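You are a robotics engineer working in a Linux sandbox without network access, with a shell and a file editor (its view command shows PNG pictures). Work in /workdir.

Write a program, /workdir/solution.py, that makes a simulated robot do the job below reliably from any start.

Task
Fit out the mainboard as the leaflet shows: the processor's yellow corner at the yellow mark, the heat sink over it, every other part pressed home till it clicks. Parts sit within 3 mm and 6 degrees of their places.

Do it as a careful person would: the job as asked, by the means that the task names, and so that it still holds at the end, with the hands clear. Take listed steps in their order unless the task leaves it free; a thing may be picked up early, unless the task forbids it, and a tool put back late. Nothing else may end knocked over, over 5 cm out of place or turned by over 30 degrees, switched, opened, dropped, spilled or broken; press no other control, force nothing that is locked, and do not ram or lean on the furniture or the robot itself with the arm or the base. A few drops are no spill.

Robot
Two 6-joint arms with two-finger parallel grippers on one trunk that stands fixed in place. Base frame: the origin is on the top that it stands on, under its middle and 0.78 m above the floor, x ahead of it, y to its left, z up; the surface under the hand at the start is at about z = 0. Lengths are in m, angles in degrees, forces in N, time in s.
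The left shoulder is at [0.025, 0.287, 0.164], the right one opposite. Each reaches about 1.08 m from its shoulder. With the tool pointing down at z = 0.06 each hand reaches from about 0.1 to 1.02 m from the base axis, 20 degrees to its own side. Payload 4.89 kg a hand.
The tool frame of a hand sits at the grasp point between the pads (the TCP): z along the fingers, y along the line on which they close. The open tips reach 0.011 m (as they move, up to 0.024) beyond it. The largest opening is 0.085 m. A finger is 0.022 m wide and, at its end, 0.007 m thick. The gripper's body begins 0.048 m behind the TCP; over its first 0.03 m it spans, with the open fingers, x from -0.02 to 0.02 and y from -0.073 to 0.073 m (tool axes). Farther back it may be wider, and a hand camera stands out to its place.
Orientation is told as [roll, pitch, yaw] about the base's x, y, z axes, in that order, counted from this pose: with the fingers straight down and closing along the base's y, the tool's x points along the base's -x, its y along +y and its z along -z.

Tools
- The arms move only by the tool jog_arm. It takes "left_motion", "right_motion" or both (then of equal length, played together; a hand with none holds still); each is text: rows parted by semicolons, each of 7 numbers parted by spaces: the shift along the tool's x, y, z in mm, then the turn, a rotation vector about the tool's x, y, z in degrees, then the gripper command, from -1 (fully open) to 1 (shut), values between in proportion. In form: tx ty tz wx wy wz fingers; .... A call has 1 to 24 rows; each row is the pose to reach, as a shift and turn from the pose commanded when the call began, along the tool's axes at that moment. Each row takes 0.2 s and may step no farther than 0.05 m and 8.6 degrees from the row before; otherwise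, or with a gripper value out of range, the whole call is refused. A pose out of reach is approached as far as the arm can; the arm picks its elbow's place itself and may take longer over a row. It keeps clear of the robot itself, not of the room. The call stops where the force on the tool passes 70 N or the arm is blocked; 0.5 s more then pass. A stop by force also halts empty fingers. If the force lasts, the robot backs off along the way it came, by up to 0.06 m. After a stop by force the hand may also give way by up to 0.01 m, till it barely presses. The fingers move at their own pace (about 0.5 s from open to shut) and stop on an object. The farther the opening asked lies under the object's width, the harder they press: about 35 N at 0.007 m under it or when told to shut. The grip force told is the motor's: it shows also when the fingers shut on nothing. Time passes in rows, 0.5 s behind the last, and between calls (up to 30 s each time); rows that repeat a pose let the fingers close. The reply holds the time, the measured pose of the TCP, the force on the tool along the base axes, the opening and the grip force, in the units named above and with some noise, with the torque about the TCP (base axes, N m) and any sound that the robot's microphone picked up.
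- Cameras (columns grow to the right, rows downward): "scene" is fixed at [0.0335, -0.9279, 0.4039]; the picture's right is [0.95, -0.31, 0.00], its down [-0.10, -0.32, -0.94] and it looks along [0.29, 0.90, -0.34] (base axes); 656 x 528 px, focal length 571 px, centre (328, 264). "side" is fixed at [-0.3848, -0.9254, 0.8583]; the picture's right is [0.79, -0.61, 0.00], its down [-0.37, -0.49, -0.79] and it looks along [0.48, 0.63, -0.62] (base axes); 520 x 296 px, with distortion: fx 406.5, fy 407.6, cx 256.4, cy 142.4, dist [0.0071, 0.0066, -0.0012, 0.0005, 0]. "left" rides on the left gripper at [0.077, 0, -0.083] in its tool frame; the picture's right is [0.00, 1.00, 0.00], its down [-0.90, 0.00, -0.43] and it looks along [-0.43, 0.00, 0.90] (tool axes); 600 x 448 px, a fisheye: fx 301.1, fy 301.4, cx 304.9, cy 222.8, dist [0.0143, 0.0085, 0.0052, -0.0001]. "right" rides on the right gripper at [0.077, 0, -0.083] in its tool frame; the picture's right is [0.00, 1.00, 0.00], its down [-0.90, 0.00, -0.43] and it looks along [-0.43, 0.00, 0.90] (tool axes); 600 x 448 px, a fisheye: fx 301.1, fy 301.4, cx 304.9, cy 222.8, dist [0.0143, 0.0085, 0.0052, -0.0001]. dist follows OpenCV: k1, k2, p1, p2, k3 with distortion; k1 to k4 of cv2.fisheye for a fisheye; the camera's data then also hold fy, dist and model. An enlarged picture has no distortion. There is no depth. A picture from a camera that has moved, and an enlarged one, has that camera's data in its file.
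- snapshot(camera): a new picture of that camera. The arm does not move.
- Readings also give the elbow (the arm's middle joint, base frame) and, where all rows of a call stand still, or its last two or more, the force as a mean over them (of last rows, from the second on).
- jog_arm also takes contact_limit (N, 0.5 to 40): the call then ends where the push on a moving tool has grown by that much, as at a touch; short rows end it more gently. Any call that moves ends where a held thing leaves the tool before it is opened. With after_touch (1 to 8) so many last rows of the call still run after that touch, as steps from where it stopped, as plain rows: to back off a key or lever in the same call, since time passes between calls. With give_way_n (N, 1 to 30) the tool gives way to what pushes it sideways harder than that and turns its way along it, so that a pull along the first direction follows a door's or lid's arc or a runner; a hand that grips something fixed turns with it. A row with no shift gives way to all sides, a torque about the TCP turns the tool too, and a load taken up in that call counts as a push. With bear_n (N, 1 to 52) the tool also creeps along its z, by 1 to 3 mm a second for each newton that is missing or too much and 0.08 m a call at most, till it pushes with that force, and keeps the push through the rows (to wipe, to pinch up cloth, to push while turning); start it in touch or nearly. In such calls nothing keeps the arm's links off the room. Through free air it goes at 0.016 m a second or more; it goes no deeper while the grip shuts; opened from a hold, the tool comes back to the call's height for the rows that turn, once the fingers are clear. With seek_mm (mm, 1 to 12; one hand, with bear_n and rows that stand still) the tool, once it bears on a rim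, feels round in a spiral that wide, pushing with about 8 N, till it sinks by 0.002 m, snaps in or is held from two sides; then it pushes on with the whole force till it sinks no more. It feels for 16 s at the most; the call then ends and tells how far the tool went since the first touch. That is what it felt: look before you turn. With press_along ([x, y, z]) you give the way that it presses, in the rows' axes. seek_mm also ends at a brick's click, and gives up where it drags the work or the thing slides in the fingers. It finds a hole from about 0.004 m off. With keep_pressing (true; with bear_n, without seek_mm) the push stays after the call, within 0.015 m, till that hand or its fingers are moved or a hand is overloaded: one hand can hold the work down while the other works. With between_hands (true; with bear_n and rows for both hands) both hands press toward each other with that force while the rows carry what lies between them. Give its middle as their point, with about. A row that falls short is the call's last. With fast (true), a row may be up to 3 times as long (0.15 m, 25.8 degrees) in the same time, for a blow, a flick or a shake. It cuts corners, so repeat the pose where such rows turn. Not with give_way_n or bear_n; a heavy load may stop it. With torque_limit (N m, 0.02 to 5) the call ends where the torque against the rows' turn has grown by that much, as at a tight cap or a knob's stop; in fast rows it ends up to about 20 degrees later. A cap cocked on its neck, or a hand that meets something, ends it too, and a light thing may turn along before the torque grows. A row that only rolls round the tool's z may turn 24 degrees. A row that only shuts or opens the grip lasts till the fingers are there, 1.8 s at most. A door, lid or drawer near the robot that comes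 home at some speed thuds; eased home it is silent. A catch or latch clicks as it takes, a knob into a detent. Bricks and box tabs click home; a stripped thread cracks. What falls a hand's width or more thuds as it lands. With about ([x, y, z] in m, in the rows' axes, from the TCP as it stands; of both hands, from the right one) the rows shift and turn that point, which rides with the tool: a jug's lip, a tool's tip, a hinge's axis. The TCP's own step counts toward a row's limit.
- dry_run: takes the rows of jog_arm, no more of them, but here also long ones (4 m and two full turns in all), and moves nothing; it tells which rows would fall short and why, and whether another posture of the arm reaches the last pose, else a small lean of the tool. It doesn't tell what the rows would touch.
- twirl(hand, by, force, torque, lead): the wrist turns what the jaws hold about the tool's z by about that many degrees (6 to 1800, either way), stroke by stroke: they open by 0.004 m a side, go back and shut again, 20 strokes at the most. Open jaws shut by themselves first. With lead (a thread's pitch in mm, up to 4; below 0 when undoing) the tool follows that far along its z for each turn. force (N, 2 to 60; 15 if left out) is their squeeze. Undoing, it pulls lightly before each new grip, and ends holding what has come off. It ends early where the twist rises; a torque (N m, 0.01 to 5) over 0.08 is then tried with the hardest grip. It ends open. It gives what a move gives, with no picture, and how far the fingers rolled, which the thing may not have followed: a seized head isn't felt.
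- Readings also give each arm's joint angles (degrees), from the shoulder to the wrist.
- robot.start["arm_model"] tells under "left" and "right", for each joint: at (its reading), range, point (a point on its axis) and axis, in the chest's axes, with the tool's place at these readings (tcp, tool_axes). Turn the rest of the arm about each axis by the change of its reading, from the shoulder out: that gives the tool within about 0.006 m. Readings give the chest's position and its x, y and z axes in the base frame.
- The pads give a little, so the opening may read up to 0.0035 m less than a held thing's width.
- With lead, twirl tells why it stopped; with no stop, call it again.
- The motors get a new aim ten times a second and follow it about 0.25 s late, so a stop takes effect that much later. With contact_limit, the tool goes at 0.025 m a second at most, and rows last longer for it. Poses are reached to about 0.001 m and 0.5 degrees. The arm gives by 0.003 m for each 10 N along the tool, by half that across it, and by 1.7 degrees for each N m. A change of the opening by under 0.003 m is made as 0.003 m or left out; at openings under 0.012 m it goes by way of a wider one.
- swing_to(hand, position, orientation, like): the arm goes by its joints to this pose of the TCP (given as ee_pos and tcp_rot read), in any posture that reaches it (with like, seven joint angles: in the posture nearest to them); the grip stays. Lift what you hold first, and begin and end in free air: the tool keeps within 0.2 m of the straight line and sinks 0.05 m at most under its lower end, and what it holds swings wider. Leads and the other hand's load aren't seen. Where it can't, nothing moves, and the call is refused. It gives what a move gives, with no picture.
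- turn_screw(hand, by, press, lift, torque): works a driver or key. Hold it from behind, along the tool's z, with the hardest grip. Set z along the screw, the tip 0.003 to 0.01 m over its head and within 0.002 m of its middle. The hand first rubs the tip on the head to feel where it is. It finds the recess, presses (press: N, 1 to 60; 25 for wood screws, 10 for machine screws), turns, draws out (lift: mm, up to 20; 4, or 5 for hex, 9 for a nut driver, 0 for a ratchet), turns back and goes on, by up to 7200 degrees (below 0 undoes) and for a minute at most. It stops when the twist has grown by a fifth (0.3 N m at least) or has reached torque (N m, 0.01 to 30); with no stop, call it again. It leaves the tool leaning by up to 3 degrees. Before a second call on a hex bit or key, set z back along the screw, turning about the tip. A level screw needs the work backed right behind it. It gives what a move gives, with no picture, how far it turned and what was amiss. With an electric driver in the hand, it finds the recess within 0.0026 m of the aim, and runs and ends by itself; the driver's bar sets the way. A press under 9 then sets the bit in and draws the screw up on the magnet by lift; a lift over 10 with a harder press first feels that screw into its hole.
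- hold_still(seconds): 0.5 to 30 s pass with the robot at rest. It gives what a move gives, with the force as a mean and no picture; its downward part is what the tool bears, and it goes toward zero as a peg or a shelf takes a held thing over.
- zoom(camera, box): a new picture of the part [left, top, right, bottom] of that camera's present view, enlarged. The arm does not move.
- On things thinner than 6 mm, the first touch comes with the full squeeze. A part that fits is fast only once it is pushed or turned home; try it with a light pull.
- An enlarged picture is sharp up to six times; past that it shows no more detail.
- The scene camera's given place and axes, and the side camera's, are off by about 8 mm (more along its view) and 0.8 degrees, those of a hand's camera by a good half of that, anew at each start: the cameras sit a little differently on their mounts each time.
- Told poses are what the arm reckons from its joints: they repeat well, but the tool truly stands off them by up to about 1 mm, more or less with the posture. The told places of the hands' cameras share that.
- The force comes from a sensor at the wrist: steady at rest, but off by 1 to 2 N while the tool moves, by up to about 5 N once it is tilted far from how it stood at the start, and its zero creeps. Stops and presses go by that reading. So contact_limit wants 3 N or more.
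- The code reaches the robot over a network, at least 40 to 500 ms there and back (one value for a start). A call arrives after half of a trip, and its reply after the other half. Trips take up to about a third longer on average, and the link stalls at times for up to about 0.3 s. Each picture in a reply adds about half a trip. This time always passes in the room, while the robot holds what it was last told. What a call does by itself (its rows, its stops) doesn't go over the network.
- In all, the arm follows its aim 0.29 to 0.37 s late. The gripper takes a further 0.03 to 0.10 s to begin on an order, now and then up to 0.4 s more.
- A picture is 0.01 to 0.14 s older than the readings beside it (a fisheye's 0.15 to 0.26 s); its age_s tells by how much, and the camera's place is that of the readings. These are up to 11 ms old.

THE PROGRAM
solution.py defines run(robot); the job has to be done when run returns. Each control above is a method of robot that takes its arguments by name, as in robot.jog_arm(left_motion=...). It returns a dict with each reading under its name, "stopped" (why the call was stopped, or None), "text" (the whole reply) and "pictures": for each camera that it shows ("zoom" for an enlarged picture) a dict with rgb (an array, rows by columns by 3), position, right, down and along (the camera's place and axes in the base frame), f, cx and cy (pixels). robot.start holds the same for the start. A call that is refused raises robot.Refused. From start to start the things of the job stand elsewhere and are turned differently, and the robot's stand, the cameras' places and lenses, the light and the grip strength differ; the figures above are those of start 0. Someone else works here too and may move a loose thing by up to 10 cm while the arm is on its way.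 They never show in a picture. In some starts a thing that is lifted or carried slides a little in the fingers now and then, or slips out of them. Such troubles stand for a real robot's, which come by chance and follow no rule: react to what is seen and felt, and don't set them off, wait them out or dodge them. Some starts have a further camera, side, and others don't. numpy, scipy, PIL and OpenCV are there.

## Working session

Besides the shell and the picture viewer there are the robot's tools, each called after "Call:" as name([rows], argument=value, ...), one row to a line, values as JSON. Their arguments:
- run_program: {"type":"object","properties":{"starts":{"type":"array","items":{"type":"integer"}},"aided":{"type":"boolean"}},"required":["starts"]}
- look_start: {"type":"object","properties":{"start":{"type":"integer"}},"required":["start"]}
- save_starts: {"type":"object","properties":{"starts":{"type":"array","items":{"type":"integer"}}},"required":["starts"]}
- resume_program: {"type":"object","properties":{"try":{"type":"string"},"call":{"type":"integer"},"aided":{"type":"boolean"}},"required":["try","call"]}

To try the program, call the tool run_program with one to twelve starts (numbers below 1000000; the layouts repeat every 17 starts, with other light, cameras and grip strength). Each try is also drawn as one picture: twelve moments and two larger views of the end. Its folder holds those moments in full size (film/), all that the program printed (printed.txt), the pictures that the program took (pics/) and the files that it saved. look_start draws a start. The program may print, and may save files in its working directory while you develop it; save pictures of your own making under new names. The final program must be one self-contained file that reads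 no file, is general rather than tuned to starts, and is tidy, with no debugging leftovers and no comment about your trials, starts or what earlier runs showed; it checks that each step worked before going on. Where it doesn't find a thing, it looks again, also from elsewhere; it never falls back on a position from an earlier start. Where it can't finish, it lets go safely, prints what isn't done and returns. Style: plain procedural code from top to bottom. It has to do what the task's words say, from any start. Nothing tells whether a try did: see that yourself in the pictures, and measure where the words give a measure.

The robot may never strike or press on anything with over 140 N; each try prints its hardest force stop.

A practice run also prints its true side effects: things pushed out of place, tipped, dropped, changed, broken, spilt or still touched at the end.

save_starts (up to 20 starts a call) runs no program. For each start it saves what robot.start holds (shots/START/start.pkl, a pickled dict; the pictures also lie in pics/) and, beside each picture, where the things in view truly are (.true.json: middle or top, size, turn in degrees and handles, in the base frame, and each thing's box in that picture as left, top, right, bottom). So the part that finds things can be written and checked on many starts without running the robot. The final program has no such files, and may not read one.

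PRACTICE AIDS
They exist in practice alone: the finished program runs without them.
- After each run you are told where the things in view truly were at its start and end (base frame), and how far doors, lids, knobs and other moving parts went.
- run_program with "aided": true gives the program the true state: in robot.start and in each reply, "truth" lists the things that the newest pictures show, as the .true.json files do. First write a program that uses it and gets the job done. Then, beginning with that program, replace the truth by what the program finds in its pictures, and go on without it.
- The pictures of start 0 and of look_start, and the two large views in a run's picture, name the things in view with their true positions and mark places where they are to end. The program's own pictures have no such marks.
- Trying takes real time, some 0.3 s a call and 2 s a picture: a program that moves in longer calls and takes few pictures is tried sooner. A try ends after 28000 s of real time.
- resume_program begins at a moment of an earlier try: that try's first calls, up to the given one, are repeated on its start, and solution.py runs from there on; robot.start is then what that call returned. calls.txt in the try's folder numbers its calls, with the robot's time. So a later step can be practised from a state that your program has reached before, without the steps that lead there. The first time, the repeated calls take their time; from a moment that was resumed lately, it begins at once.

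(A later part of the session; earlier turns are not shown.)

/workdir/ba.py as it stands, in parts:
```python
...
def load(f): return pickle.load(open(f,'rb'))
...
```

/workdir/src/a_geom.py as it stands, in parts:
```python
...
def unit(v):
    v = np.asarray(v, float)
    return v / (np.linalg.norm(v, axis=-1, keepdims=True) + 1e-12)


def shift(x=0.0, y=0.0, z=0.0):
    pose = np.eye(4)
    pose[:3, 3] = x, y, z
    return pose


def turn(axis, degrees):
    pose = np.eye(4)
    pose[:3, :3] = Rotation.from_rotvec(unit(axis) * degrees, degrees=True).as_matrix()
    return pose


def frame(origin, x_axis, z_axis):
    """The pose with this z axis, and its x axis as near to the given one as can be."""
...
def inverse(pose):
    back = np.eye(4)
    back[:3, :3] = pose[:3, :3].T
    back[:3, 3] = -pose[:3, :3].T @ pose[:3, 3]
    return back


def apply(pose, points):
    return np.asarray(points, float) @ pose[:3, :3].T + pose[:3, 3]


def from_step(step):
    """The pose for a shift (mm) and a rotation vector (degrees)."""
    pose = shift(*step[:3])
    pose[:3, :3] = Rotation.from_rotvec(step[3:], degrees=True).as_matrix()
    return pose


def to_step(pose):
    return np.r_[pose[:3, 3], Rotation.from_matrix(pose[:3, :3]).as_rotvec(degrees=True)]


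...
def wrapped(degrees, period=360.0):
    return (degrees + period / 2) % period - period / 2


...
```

```bash
cd /workdir; python3 grid.py v/t.png 4 480 shots/{0,1,2,3,4,5,6,7}/pics/000_scene.png; python3 grid.py v/t2.png 3 600 runs/006_start1/{cpu1,sink0,fan1,chip2,reg1,pin2}.png; cat grid.py; ls runs/006_start1 | head -100 | tr '\n' ' '; cat shots/0/pics/000_scene.true.json | head -60
```

```text
import cv2,numpy as np,sys
# usage: grid.py out cols size [flip] files...
out,cols,size=sys.argv[1],int(sys.argv[2]),int(sys.argv[3]); fs=sys.argv[4:]; flip=False
if fs[0]=='flip': flip=True; fs=fs[1:]
ims=[]
for f in fs:
    im=cv2.imread(f)
    if flip: im=np.ascontiguousarray(im[::-1,::-1])
    s=size/max(im.shape[:2]); im=cv2.resize(im,None,fx=s,fy=s,interpolation=cv2.INTER_AREA if s<1 else cv2.INTER_CUBIC)
    cv2.putText(im,f.split('/')[-1][:-4],(3,14),0,0.5,(0,255,255),1)
    ims.append(im)
H=max(i.shape[0] for i in ims); W=max(i.shape[1] for i in ims)
ims=[np.pad(i,((0,H-i.shape[0]),(0,W-i.shape[1]),(0,0))) for i in ims]
while len(ims)%cols: ims.append(np.zeros_like(ims[0]))
cv2.imwrite(out,np.vstack([np.hstack(ims[i:i+cols]) for i in range(0,len(ims),cols)]))
beep0.pkl beep0.png beep1.pkl beep1.png beep2.pkl beep2.png beep3.pkl beep3.png blue0.pkl blue0.png blue1.pkl blue1.png blue2.pkl blue2.png blue3.pkl blue3.png board0.pkl board0.png board1.pkl board1.png board2.pkl board2.png board3.pkl board3.png calls.txt cell0.pkl cell0.png cell1.pkl cell1.png cell2.pkl cell2.png cell3.pkl cell3.png chip0.pkl chip0.png chip1.pkl chip1.png chip2.pkl chip2.png chip3.pkl chip3.png cpu0.pkl cpu0.png cpu1.pkl cpu1.png cpu2.pkl cpu2.png cpu3.pkl cpu3.png fan0.pkl fan0.png fan1.pkl fan1.png fan2.pkl fan2.png fan3.pkl fan3.png film film.png grip00.pkl grip00.png grip03.pkl grip03.png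 grip10.pkl grip10.png grip11.pkl grip11.png grip12.pkl grip12.png grip13.pkl grip13.png hold0.pkl hold0.png hold1.pkl hold1.png hold2.pkl hold2.png hold3.pkl hold3.png mem0.pkl mem0.png mem1.pkl mem1.png mem2.pkl mem2.png mem3.pkl mem3.png pics pin0.pkl pin0.png pin1.pkl pin1.png pin2.pkl pin2.png pin3.pkl pin3.png printed.txt reg0.pkl reg0.png reg1.pkl {"time_s": 0.0, "things": [{"name": "processor", "centre": [0.288, -0.214, 0.017], "size": [0.038, 0.038, 0.004], "yaw": -89.0, "tilt": 0, "foot_top_z": [0.015, 0.02], "box": [327, 330, 359, 345]}, {"name": "round heat sink", "centre": [0.526, -0.253, 0.018], "size": [0.096, 0.096, 0.035], "yaw": -93.0, "tilt": 0, "foot_top_z": [0.0, 0.035], "box": [455, 308, 539, 355]}, {"name": "chipset heat sink", "centre": [0.309, -0.4, 0.013], "size": [0.034, 0.034, 0.018], "yaw": -123.0, "tilt": 11, "foot_top_z": [0.0, 0.027], "box": [392, 387, 426, 423]}, {"name": "regulator heat sink", "centre": [0.339, -0.17, 0.012], "size": [0.042, 0.014, 0.024], "yaw": 10.0, "tilt": 71, "foot_top_z": [0.0, 0.023], "box": [349, 317, 380, 330]}, {"name": "regulator heat sink", "centre": [0.335, -0.263, 0.015], "size": [0.042, 0.014, 0.024], "yaw": 88.0, "tilt": 90, "foot_top_z": [0.008, 0.022], "box": [372, 337, 399, 361]}, {"name": "coin cell", "centre": [0.289, -0.272, 0.017], "size": [0.02, 0.02, 0.003], "yaw": -89.0, "tilt": 0, "foot_top_z": [0.015, 0.018], "box": [350, 351, 365, 359]}, {"name": "beeper", "centre": [0.634, -0.313, 0.007], "size": [0.014, 0.014, 0.018], "yaw": 167.0, "tilt": 90, "foot_top_z": [0.0, 0.014], "box": [575, 337, 589, 346]}, {"name": "red memory stick", "centre": [0.233, 0.27, 0.026], "size": [0.005, 0.133, 0.036], "yaw": -76.0, "tilt": 0, "foot_top_z": [0.008, 0.044], "box": [228, 228, 276, 239]}, {"name": "red memory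 stick", "centre": [0.24, 0.244, 0.026], "size": [0.005, 0.133, 0.036], "yaw": -76.0, "tilt": 0, "foot_top_z": [0.008, 0.044], "box": [229, 231, 282, 243]}, {"name": "red memory stick", "centre": [0.246, 0.218, 0.026], "size": [0.005, 0.133, 0.036], "yaw": -76.0, "tilt": 0, "foot_top_z": [0.008, 0.044], "box": [230, 234, 287, 247]}, {"name": "red memory stick", "centre": [0.253, 0.192, 0.026], "size": [0.005, 0.133, 0.036], "yaw": -76.0, "tilt": 0, "foot_top_z": [0.008, 0.044], "box": [235, 238, 293, 259]}, {"name": "push pin", "centre": [0.372, -0.452, 0.007], "size": [0.014, 0.014, 0.032], "yaw": -112.0, "tilt": 90, "foot_top_z": [0.0, 0.014], "box": [470, 412, 484, 434]}, {"name": "push pin", "centre": [0.21, -0.436, 0.007], "size": [0.014, 0.014, 0.032], "yaw": -57.0, "tilt": 90, "foot_top_z": [0.0, 0.014], "box": [327, 430, 354, 449]}, {"name": "push pin", "centre": [0.509, -0.155, 0.007], "size": [0.014, 0.014, 0.032], "yaw": -125.0, "tilt": 90, "foot_top_z": [0.0, 0.014], "box": [451, 303, 460, 315]}, {"name": "push pin", "centre": [0.449, -0.172, 0.007], "size": [0.014, 0.014, 0.032], "yaw": 117.0, "tilt": 90, "foot_top_z": [-0.002, 0.015], "box": [419, 314, 434, 325]}, {"name": "processor fan", "centre": [0.491, -0.385, 0.008], "size": [0.05, 0.05, 0.015], "yaw": 95.0, "tilt": 0, "foot_top_z": [0.0, 0.015], "box": [502, 363, 558, 398]}]}
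```

View /workdir/v/t.png

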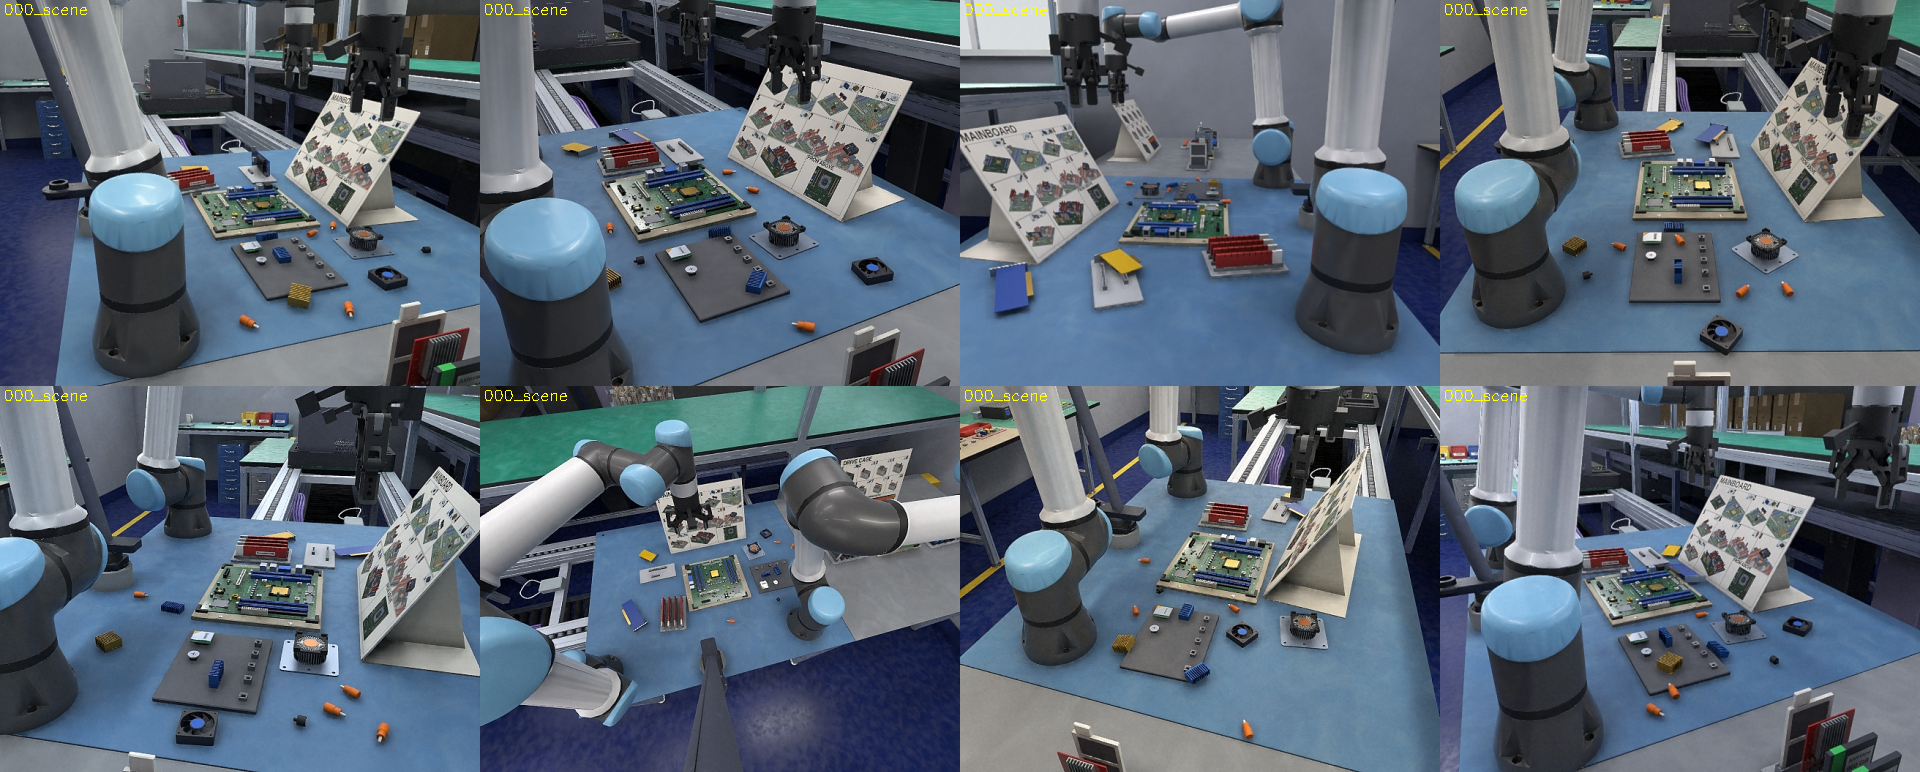

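View /workdir/v/t2.png

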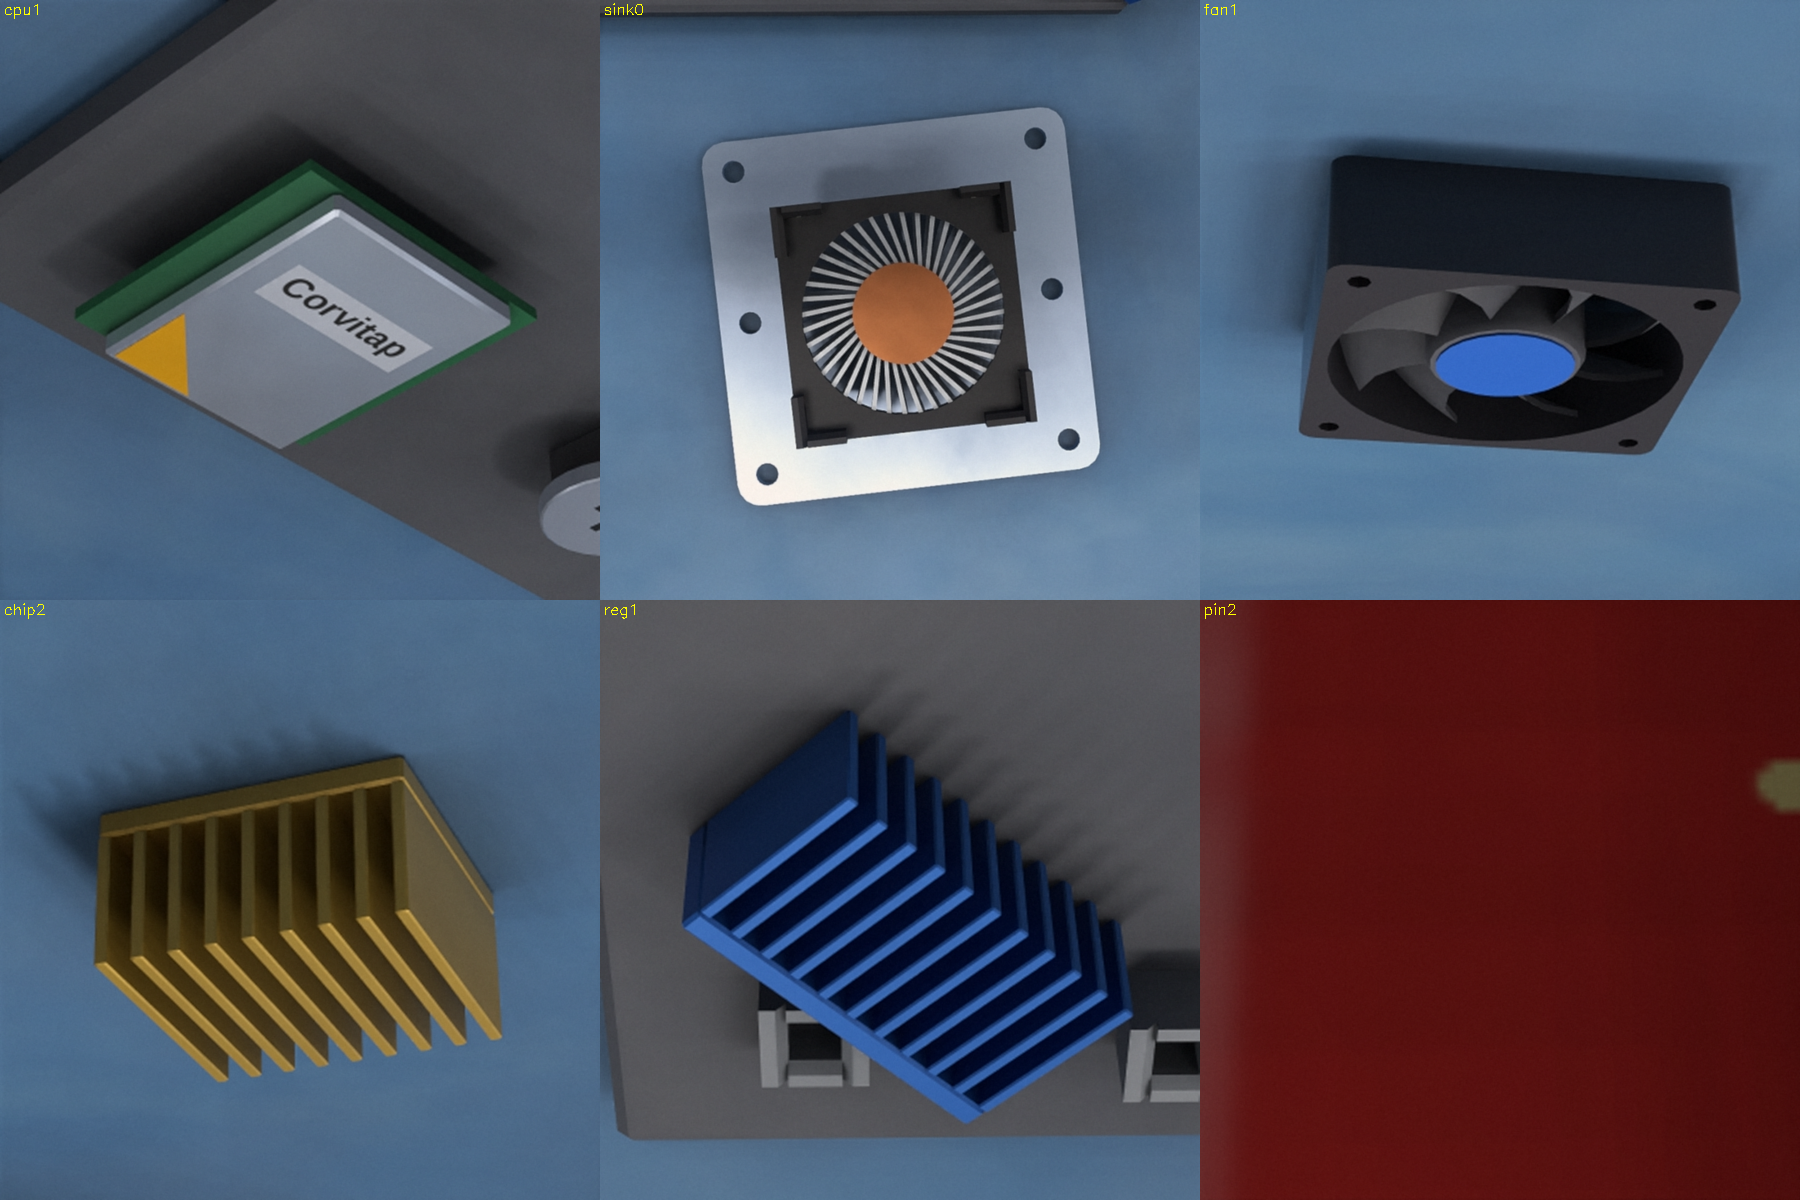

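```bash
cd /workdir; ls runs/007_start1/*.png | tr '\n' ' '; python3 grid.py v/t.png 3 600 runs/006_start1/{board0,board1,blue1,beep2,pin1,mem1}.png
```

```text
runs/007_start1/cell0.png runs/007_start1/cell1.png runs/007_start1/cell2.png runs/007_start1/cell3.png runs/007_start1/chip0.png runs/007_start1/chip1.png runs/007_start1/chip2.png runs/007_start1/chip3.png runs/007_start1/cpu0.png runs/007_start1/cpu1.png runs/007_start1/cpu2.png runs/007_start1/cpu3.png runs/007_start1/film.png runs/007_start1/hold0.png runs/007_start1/hold1.png runs/007_start1/hold2.png runs/007_start1/memA0.png runs/007_start1/memA1.png runs/007_start1/memA2.png runs/007_start1/memA3.png runs/007_start1/memB0.png runs/007_start1/memB1.png runs/007_start1/memB2.png runs/007_start1/memB3.png runs/007_start1/memC0.png runs/007_start1/memC1.png runs/007_start1/memC2.png runs/007_start1/memC3.png runs/007_start1/memD0.png runs/007_start1/memD1.png runs/007_start1/memD2.png runs/007_start1/memD3.png runs/007_start1/memE0.png runs/007_start1/memE1.png runs/007_start1/memE2.png runs/007_start1/memF0.png runs/007_start1/memF1.png runs/007_start1/memF2.png runs/007_start1/pin0.png runs/007_start1/pin1.png runs/007_start1/pin2.png runs/007_start1/pin3.png runs/007_start1/reg0.png runs/007_start1/reg1.png runs/007_start1/reg2.png runs/007_start1/reg3.png runs/007_start1/slotA0.png runs/007_start1/slotA1.png runs/007_start1/slotA2.png runs/007_start1/slotA3.png runs/007_start1/slotB0.png runs/007_start1/slotB1.png runs/007_start1/slotB2.png runs/007_start1/slotB3.png 
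```

View /workdir/v/t.png

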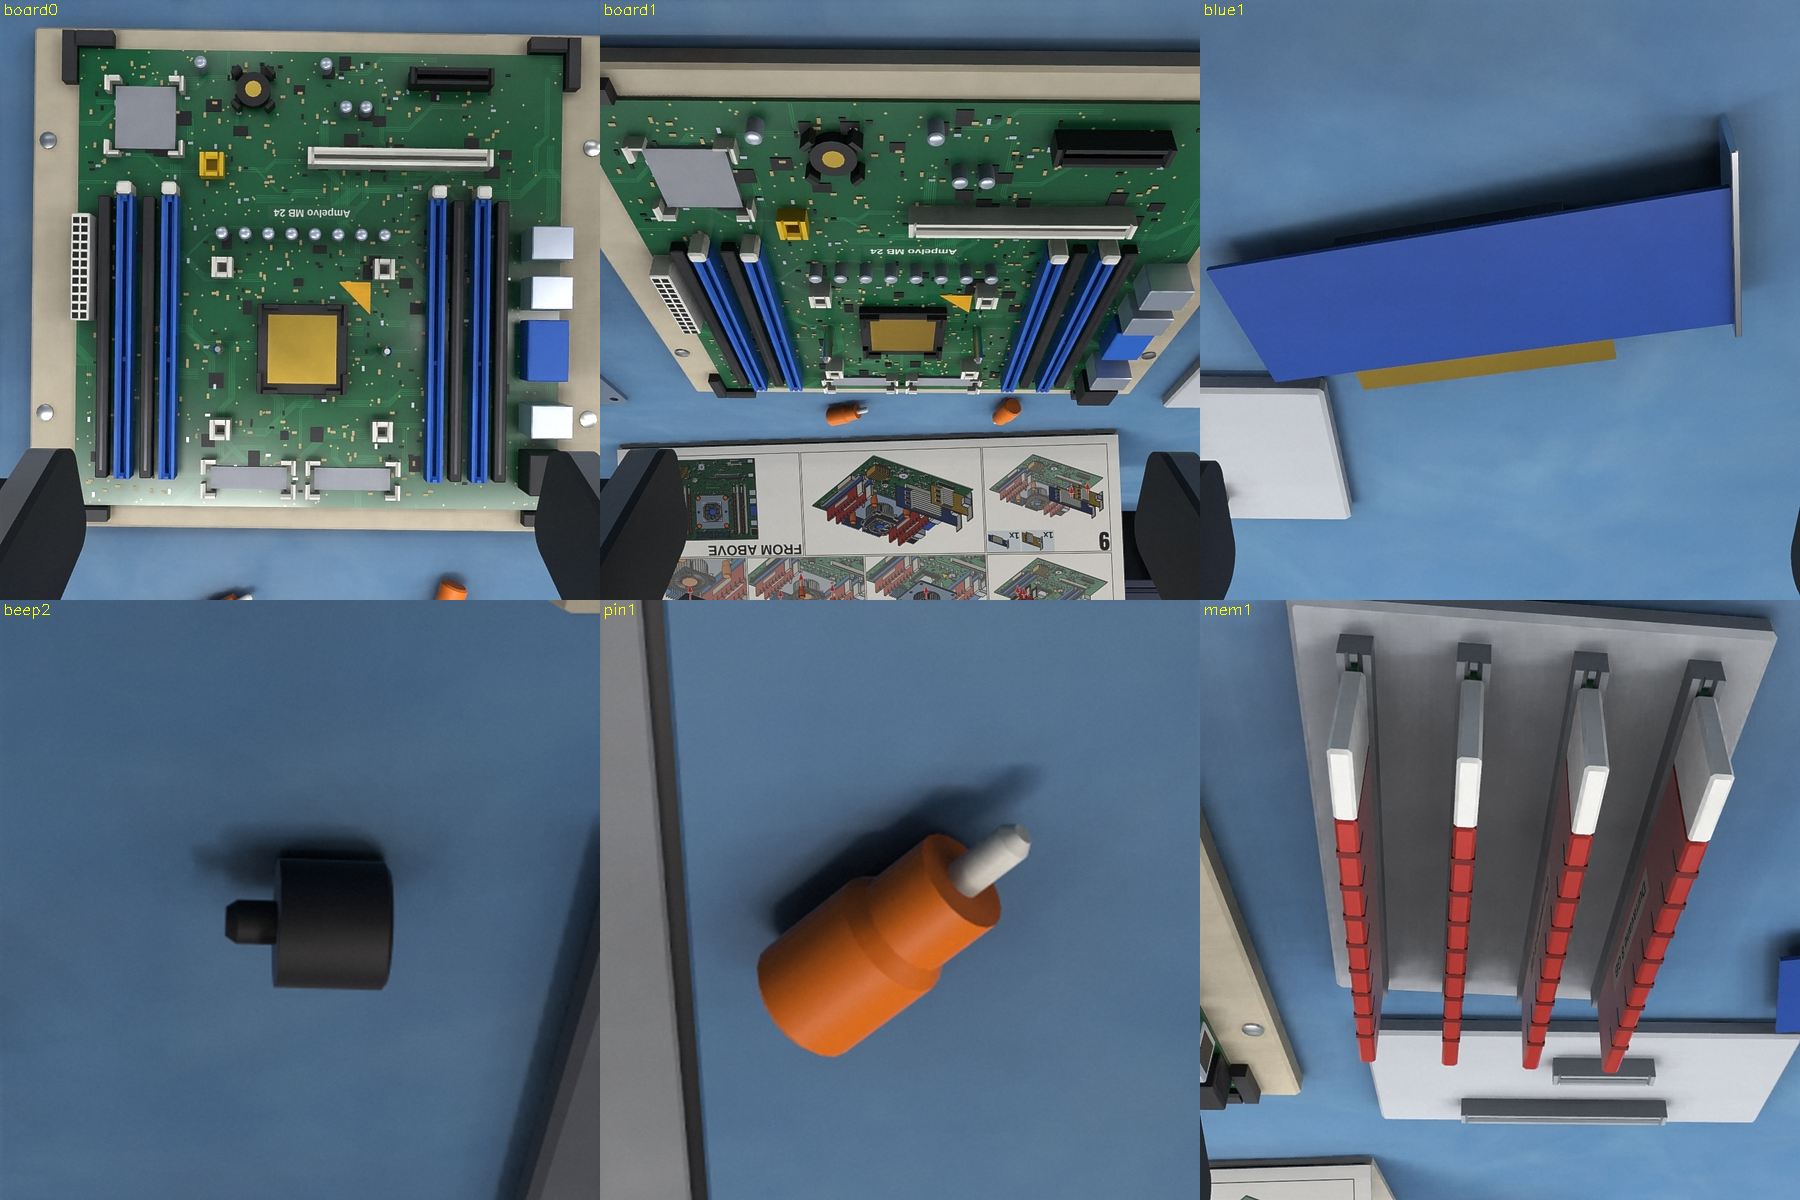

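```bash
cd /workdir; cat > src/c_arm.py <<'EOF'


# ---------------------------------------------------------------- solids, to keep things clear of each other
# A solid is a box, rounded out by a radius, in one row: middle, three axes, half sizes, radius.


def solid(x0, x1, y0, y1, z0, z1, radius=0.0):
    low, high = np.array([x0, y0, z0], float), np.array([x1, y1, z1], float)
    return np.r_[(low + high) / 2, np.eye(3).ravel(), np.abs(high - low) / 2, radius]


def post(x, y, length, width, top, foot=0.0):
    return solid(x - length / 2, x + length / 2, y - width / 2, y + width / 2, foot, top)


def rod(a, b, radius):
    axes = frame(a, np.array([0.6, 0.7, 0.4]), b - a)[:3, :3].T
    return np.r_[(a + b) / 2, axes.ravel(), 0, 0, np.linalg.norm(b - a) / 2, radius]


def carried(pose, solids):
    solids = np.array(solids, float).reshape(-1, 16)
    solids[:, :3] = apply(pose, solids[:, :3])
    solids[:, 3:12] = (solids[:, 3:12].reshape(-1, 3, 3) @ pose[:3, :3].T).reshape(-1, 9)
    return solids


def gap(first, second, enough=30.0):
    """The least distance between two sets of solids (rather too small than too large), up to enough."""
    reach1, reach2 = (np.einsum("nij,ni->nj", np.abs(s[:, 3:12].reshape(-1, 3, 3)), s[:, 12:15]) + s[:, 15:]
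                      for s in (first, second))
    apart = second[None, :, :3] - first[:, None, :3]
    i, j = np.nonzero((np.abs(apart) - reach1[:, None] - reach2[None] < enough).all(axis=2))
    if len(i) == 0:
        return enough
    a, b, apart = first[i], second[j], apart[i, j]
    axes_a, axes_b = a[:, 3:12].reshape(-1, 3, 3), b[:, 3:12].reshape(-1, 3, 3)
    own = np.concatenate([axes_a, axes_b], axis=1)
    lines = np.concatenate([own, np.cross(axes_a[:, :, None], axes_b[:, None]).reshape(-1, 9, 3), apart[:, None],
                            apart[:, None] - own * (own @ apart[:, :, None])], axis=1)
    lines = unit(lines + 1e-7)
    widths = np.abs(lines @ own.transpose(0, 2, 1)) @ np.c_[a[:, 12:15], b[:, 12:15]][:, :, None]
    spaces = (np.abs(lines @ apart[:, :, None]) - widths)[:, :, 0].max(axis=1) - a[:, 15] - b[:, 15]
    return min(enough, spaces.min())


# ---------------------------------------------------------------- the arms

HANDS = ("right", "left")
OTHER = dict(left="right", right="left")
MIRROR = dict(right=np.eye(4), left=np.diag([1.0, -1, 1, 1]))
SHOULDER = np.array([60.0, -420, 164])  # of the right arm; the left one is its mirror image
UPPER_ARM, FOREARM, WRIST_OFFSET, WRIST, TOOL_LENGTH = 426.2, 392.0, 134.0, 100.0, 242.1
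JOINT_RANGE = np.array([[-165, 165], [-90, 107], [12, 158], [-60, 265], [22, 158], [-170, 170]])
DOWN = turn(EY, 180)
WIDEST = 85.0


def joints_for(hand, tool):
    """The joint angles for this pose of the tool, or None where it is out of reach."""
    tool = MIRROR[hand] @ tool
    x, z = tool[:3, 0], tool[:3, 2]
    wrist = tool[:3, 3] - TOOL_LENGTH * z - SHOULDER
    radius = np.hypot(wrist[0], wrist[1])
    if radius < WRIST_OFFSET + 25:
        return None
    q1 = np.arctan2(wrist[1], wrist[0]) - np.arcsin(WRIST_OFFSET / radius)
    out, side = np.array([np.cos(q1), np.sin(q1), 0]), np.array([-np.sin(q1), np.cos(q1), 0])
    back = unit(np.cross(side, z))
    ahead, up = (wrist + WRIST * back) @ out, (wrist + WRIST * back)[2]
    bend = (ahead ** 2 + up ** 2 - UPPER_ARM ** 2 - FOREARM ** 2) / (2 * UPPER_ARM * FOREARM)
    if abs(bend) > 1:
        return None
    q3 = np.arccos(bend)
    q2 = np.arctan2(ahead, up) - np.arctan2(FOREARM * np.sin(q3), UPPER_ARM + FOREARM * bend)
    q = np.degrees([q1, q2, q3, q2 + q3 + np.arctan2(-back[2], -back @ out), np.arccos(np.clip(side @ z, -1, 1)),
                    np.arctan2(np.cross(back, x) @ z, back @ x)])
    q[0] = wrapped(q[0])
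    return q if (q > JOINT_RANGE[:, 0]).all() and (q < JOINT_RANGE[:, 1]).all() else None


def arm_at(hand, q):
    """The tool's pose at these joint angles, and the links as solids, from the shoulder outward."""
    q1, q2, q3, q4, q5, q6 = np.radians(q)
    out, side = np.array([np.cos(q1), np.sin(q1), 0]), np.array([-np.sin(q1), np.cos(q1), 0])
    elbow = SHOULDER + UPPER_ARM * (np.sin(q2) * out + np.cos(q2) * EZ)
    joint = elbow + FOREARM * (np.sin(q2 + q3) * out + np.cos(q2 + q3) * EZ)
    back = -np.cos(q4 - q2 - q3) * out - np.sin(q4 - q2 - q3) * EZ
    wrist = joint + WRIST_OFFSET * side - WRIST * back
    z = np.cos(q5) * side + np.sin(q5) * np.cross(back, side)
    x = np.cos(q6) * back + np.sin(q6) * np.cross(z, back)
    flip = np.diag(MIRROR[hand])[:3]
    links = [(SHOULDER, SHOULDER + 160 * side, 62), (SHOULDER + 138 * side, elbow + 138 * side, 52),
             (elbow, elbow + 160 * side, 62), (elbow, joint, 45),
             (joint - 15 * side, joint + WRIST_OFFSET * side, 44), (wrist + 125 * back, wrist, 44),
             (wrist - 25 * z, wrist + 70 * z, 44)]
    return (frame(flip * (wrist + TOOL_LENGTH * z), flip * x, flip * z),
            np.array([rod(flip * a, flip * b, radius) for a, b, radius in links]))


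def tip_ahead(opening):
    """How far the finger tips reach beyond the TCP."""
    return np.sqrt(57.15 ** 2 - (opening / 2 - 6) ** 2) - 33.15


def finger_solids(narrow, wide):
    """The room that the fingers take, in the tool's frame, while they go from one opening to the other."""
    inner, outer, tip, root = narrow / 2, wide / 2, tip_ahead(narrow), tip_ahead(wide) - 37
    fingers = [s for side in (-1, 1) for s in (solid(-11, 11, side * inner, side * (outer + 6.5), root, tip),
                                               solid(-7.3, 7.3, side * inner, side * (outer + 13), root, tip - 5))]
    return np.array(fingers + [solid(-18, 18, -outer - 31, outer + 31, root - 20, tip - 37)])


HAND_BODY = np.array([solid(-21, 21, -70, 70, -78, -34), solid(-28, 28, -50, 50, -135, -85, 10),
                      solid(-56, -35, -25, 25, -120, -82), solid(38, 92, -20, 20, -122, -84, 4)])
FOOT = np.array([rod(SHOULDER * [1, s, 0], SHOULDER * [1, s, z], radius)
                 for s in (-1, 1) for z, radius in ((0.05, 78), (1.1, 63))])

# ---------------------------------------------------------------- talking to the robot

now = {}  # the robot, its newest reply, and what is known of it
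opening_asked = dict(left=WIDEST, right=WIDEST)
held = dict(left=None, right=None)  # a thing's name, and its pose in the tool's frame


def tool_of(hand):
    pose = shift(*np.array(now["reply"][hand + "_ee_pos"]) * 1000)
    pose[:3, :3] = Rotation.from_euler("xyz", now["reply"][hand + "_tcp_rot"], degrees=True).as_matrix()
    return pose @ DOWN


def joints_of(hand):
    return np.delete(np.array(now["reply"][hand + "_joint angles"], float), 2)


def opening_of(hand):
    return now["reply"][hand + "_width"] * 1000


def jog(hand, poses, opening=None, **options):
    """Leads the tool through these poses, a row each. Gives why it was stopped, or None."""
    if opening is not None:
        opening_asked[hand] = opening
    grip = np.clip(1 - 2 * opening_asked[hand] / WIDEST, -1, 1)
    while poses:
        back = inverse(tool_of(hand))
        steps = [to_step(back @ pose) for pose in poses[:24]]
        steps = steps[:next((n for n, step in enumerate(steps) if np.linalg.norm(step[3:]) > 160), 24)]
        rows = "; ".join(" ".join(f"{number:.3f}" for number in [*step, grip]) for step in steps)
        now["reply"] = now["robot"].jog_arm(**{hand + "_motion": rows}, **options)
        if now["reply"]["stopped"]:
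            return now["reply"]["stopped"]
        poses = poses[len(steps):]
    return None


def between(start, goal, share):
    step = to_step(inverse(start) @ goal)
    return start @ from_step(step * share)


def line(start, goal, stride=40.0):
    step = to_step(inverse(start) @ goal)
    count = int(max(np.linalg.norm(step[:3]) / stride, np.linalg.norm(step[3:]) / 7)) + 1
    return [between(start, goal, (n + 1) / count) for n in range(count)]


def slide(hand, goal, stride=25.0, opening=None, **options):
    return jog(hand, line(tool_of(hand), goal, stride), opening, **options)


def set_fingers(hand, opening):
    return jog(hand, [tool_of(hand)], opening)
EOF
cat > t1.py <<'EOF'
for f in ('a_geom','b_fit','c_arm'): exec(open(f'src/{f}.py').read())
import time
rng=np.random.default_rng(0)
for h in HANDS:
    e=0
    for k in range(200):
        q=rng.uniform(JOINT_RANGE[:,0],JOINT_RANGE[:,1]); T,L=arm_at(h,q); q2=joints_for(h,T)
        if q2 is not None and abs(q2-q).max()<1e-3: e+=1
    print(h,e)
print(arm_at('left',[14.8,5.6,90.4,96,90,14.8])[0].round(2), arm_at('right',[-2.6,-11.4,107.4,96,90,-2.6])[0].round(2))
t=time.time()
for k in range(200): T,L=arm_at('left',q)
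print((time.time()-t)/200); t=time.time()
for k in range(200): joints_for('left',T)
print((time.time()-t)/200); t=time.time()
for k in range(200): g=gap(L,np.vstack([L,FOOT]))
print((time.time()-t)/200,g)
EOF
python3 t1.py; python3 - <<'EOF'
import json
for t in json.load(open('/workdir/shots/1/pics/000_side.true.json' if __import__('os').path.exists('/workdir/shots/1/pics/000_side.true.json') else '/workdir/shots/1/pics/000_scene.true.json'))['things']: print(t['name'],t['centre'],t['yaw'],t['tilt'])
EOF
```

```text
right 132
left 126
[[ -1.    -0.    -0.   539.58]
 [  0.     1.    -0.   154.69]
 [  0.    -0.    -1.   305.09]
 [  0.     0.     0.     1.  ]] [[  -1.     -0.      0.    471.27]
 [  -0.      1.      0.   -304.54]
 [  -0.      0.     -1.    298.72]
 [   0.      0.      0.      1.  ]]
0.00034382104873657225
3.409385681152344e-06
0.00010864377021789551 -125.00000020499782
processor [0.28, -0.222, 0.017] -90.0 0
round heat sink [0.48, -0.25, 0.018] -84.0 0
chipset heat sink [0.149, -0.237, 0.009] 21.0 0
regulator heat sink [0.378, -0.187, 0.014] -28.0 71
regulator heat sink [0.361, -0.356, 0.015] -135.0 90
coin cell [0.28, -0.28, 0.017] -90.0 0
beeper [0.214, -0.201, 0.007] 176.0 90
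red memory stick [0.333, 0.284, 0.026] -94.0 0
red memory stick [0.331, 0.257, 0.026] -94.0 0
red memory stick [0.329, 0.23, 0.026] -94.0 0
red memory stick [0.327, 0.203, 0.026] -94.0 0
push pin [0.53, -0.039, 0.007] 118.0 90
push pin [0.531, 0.076, 0.007] -17.0 90
push pin [0.197, -0.07, 0.007] -100.0 90
push pin [0.374, -0.466, 0.007] 137.0 90
processor fan [0.554, -0.406, 0.008] 171.0 0
```

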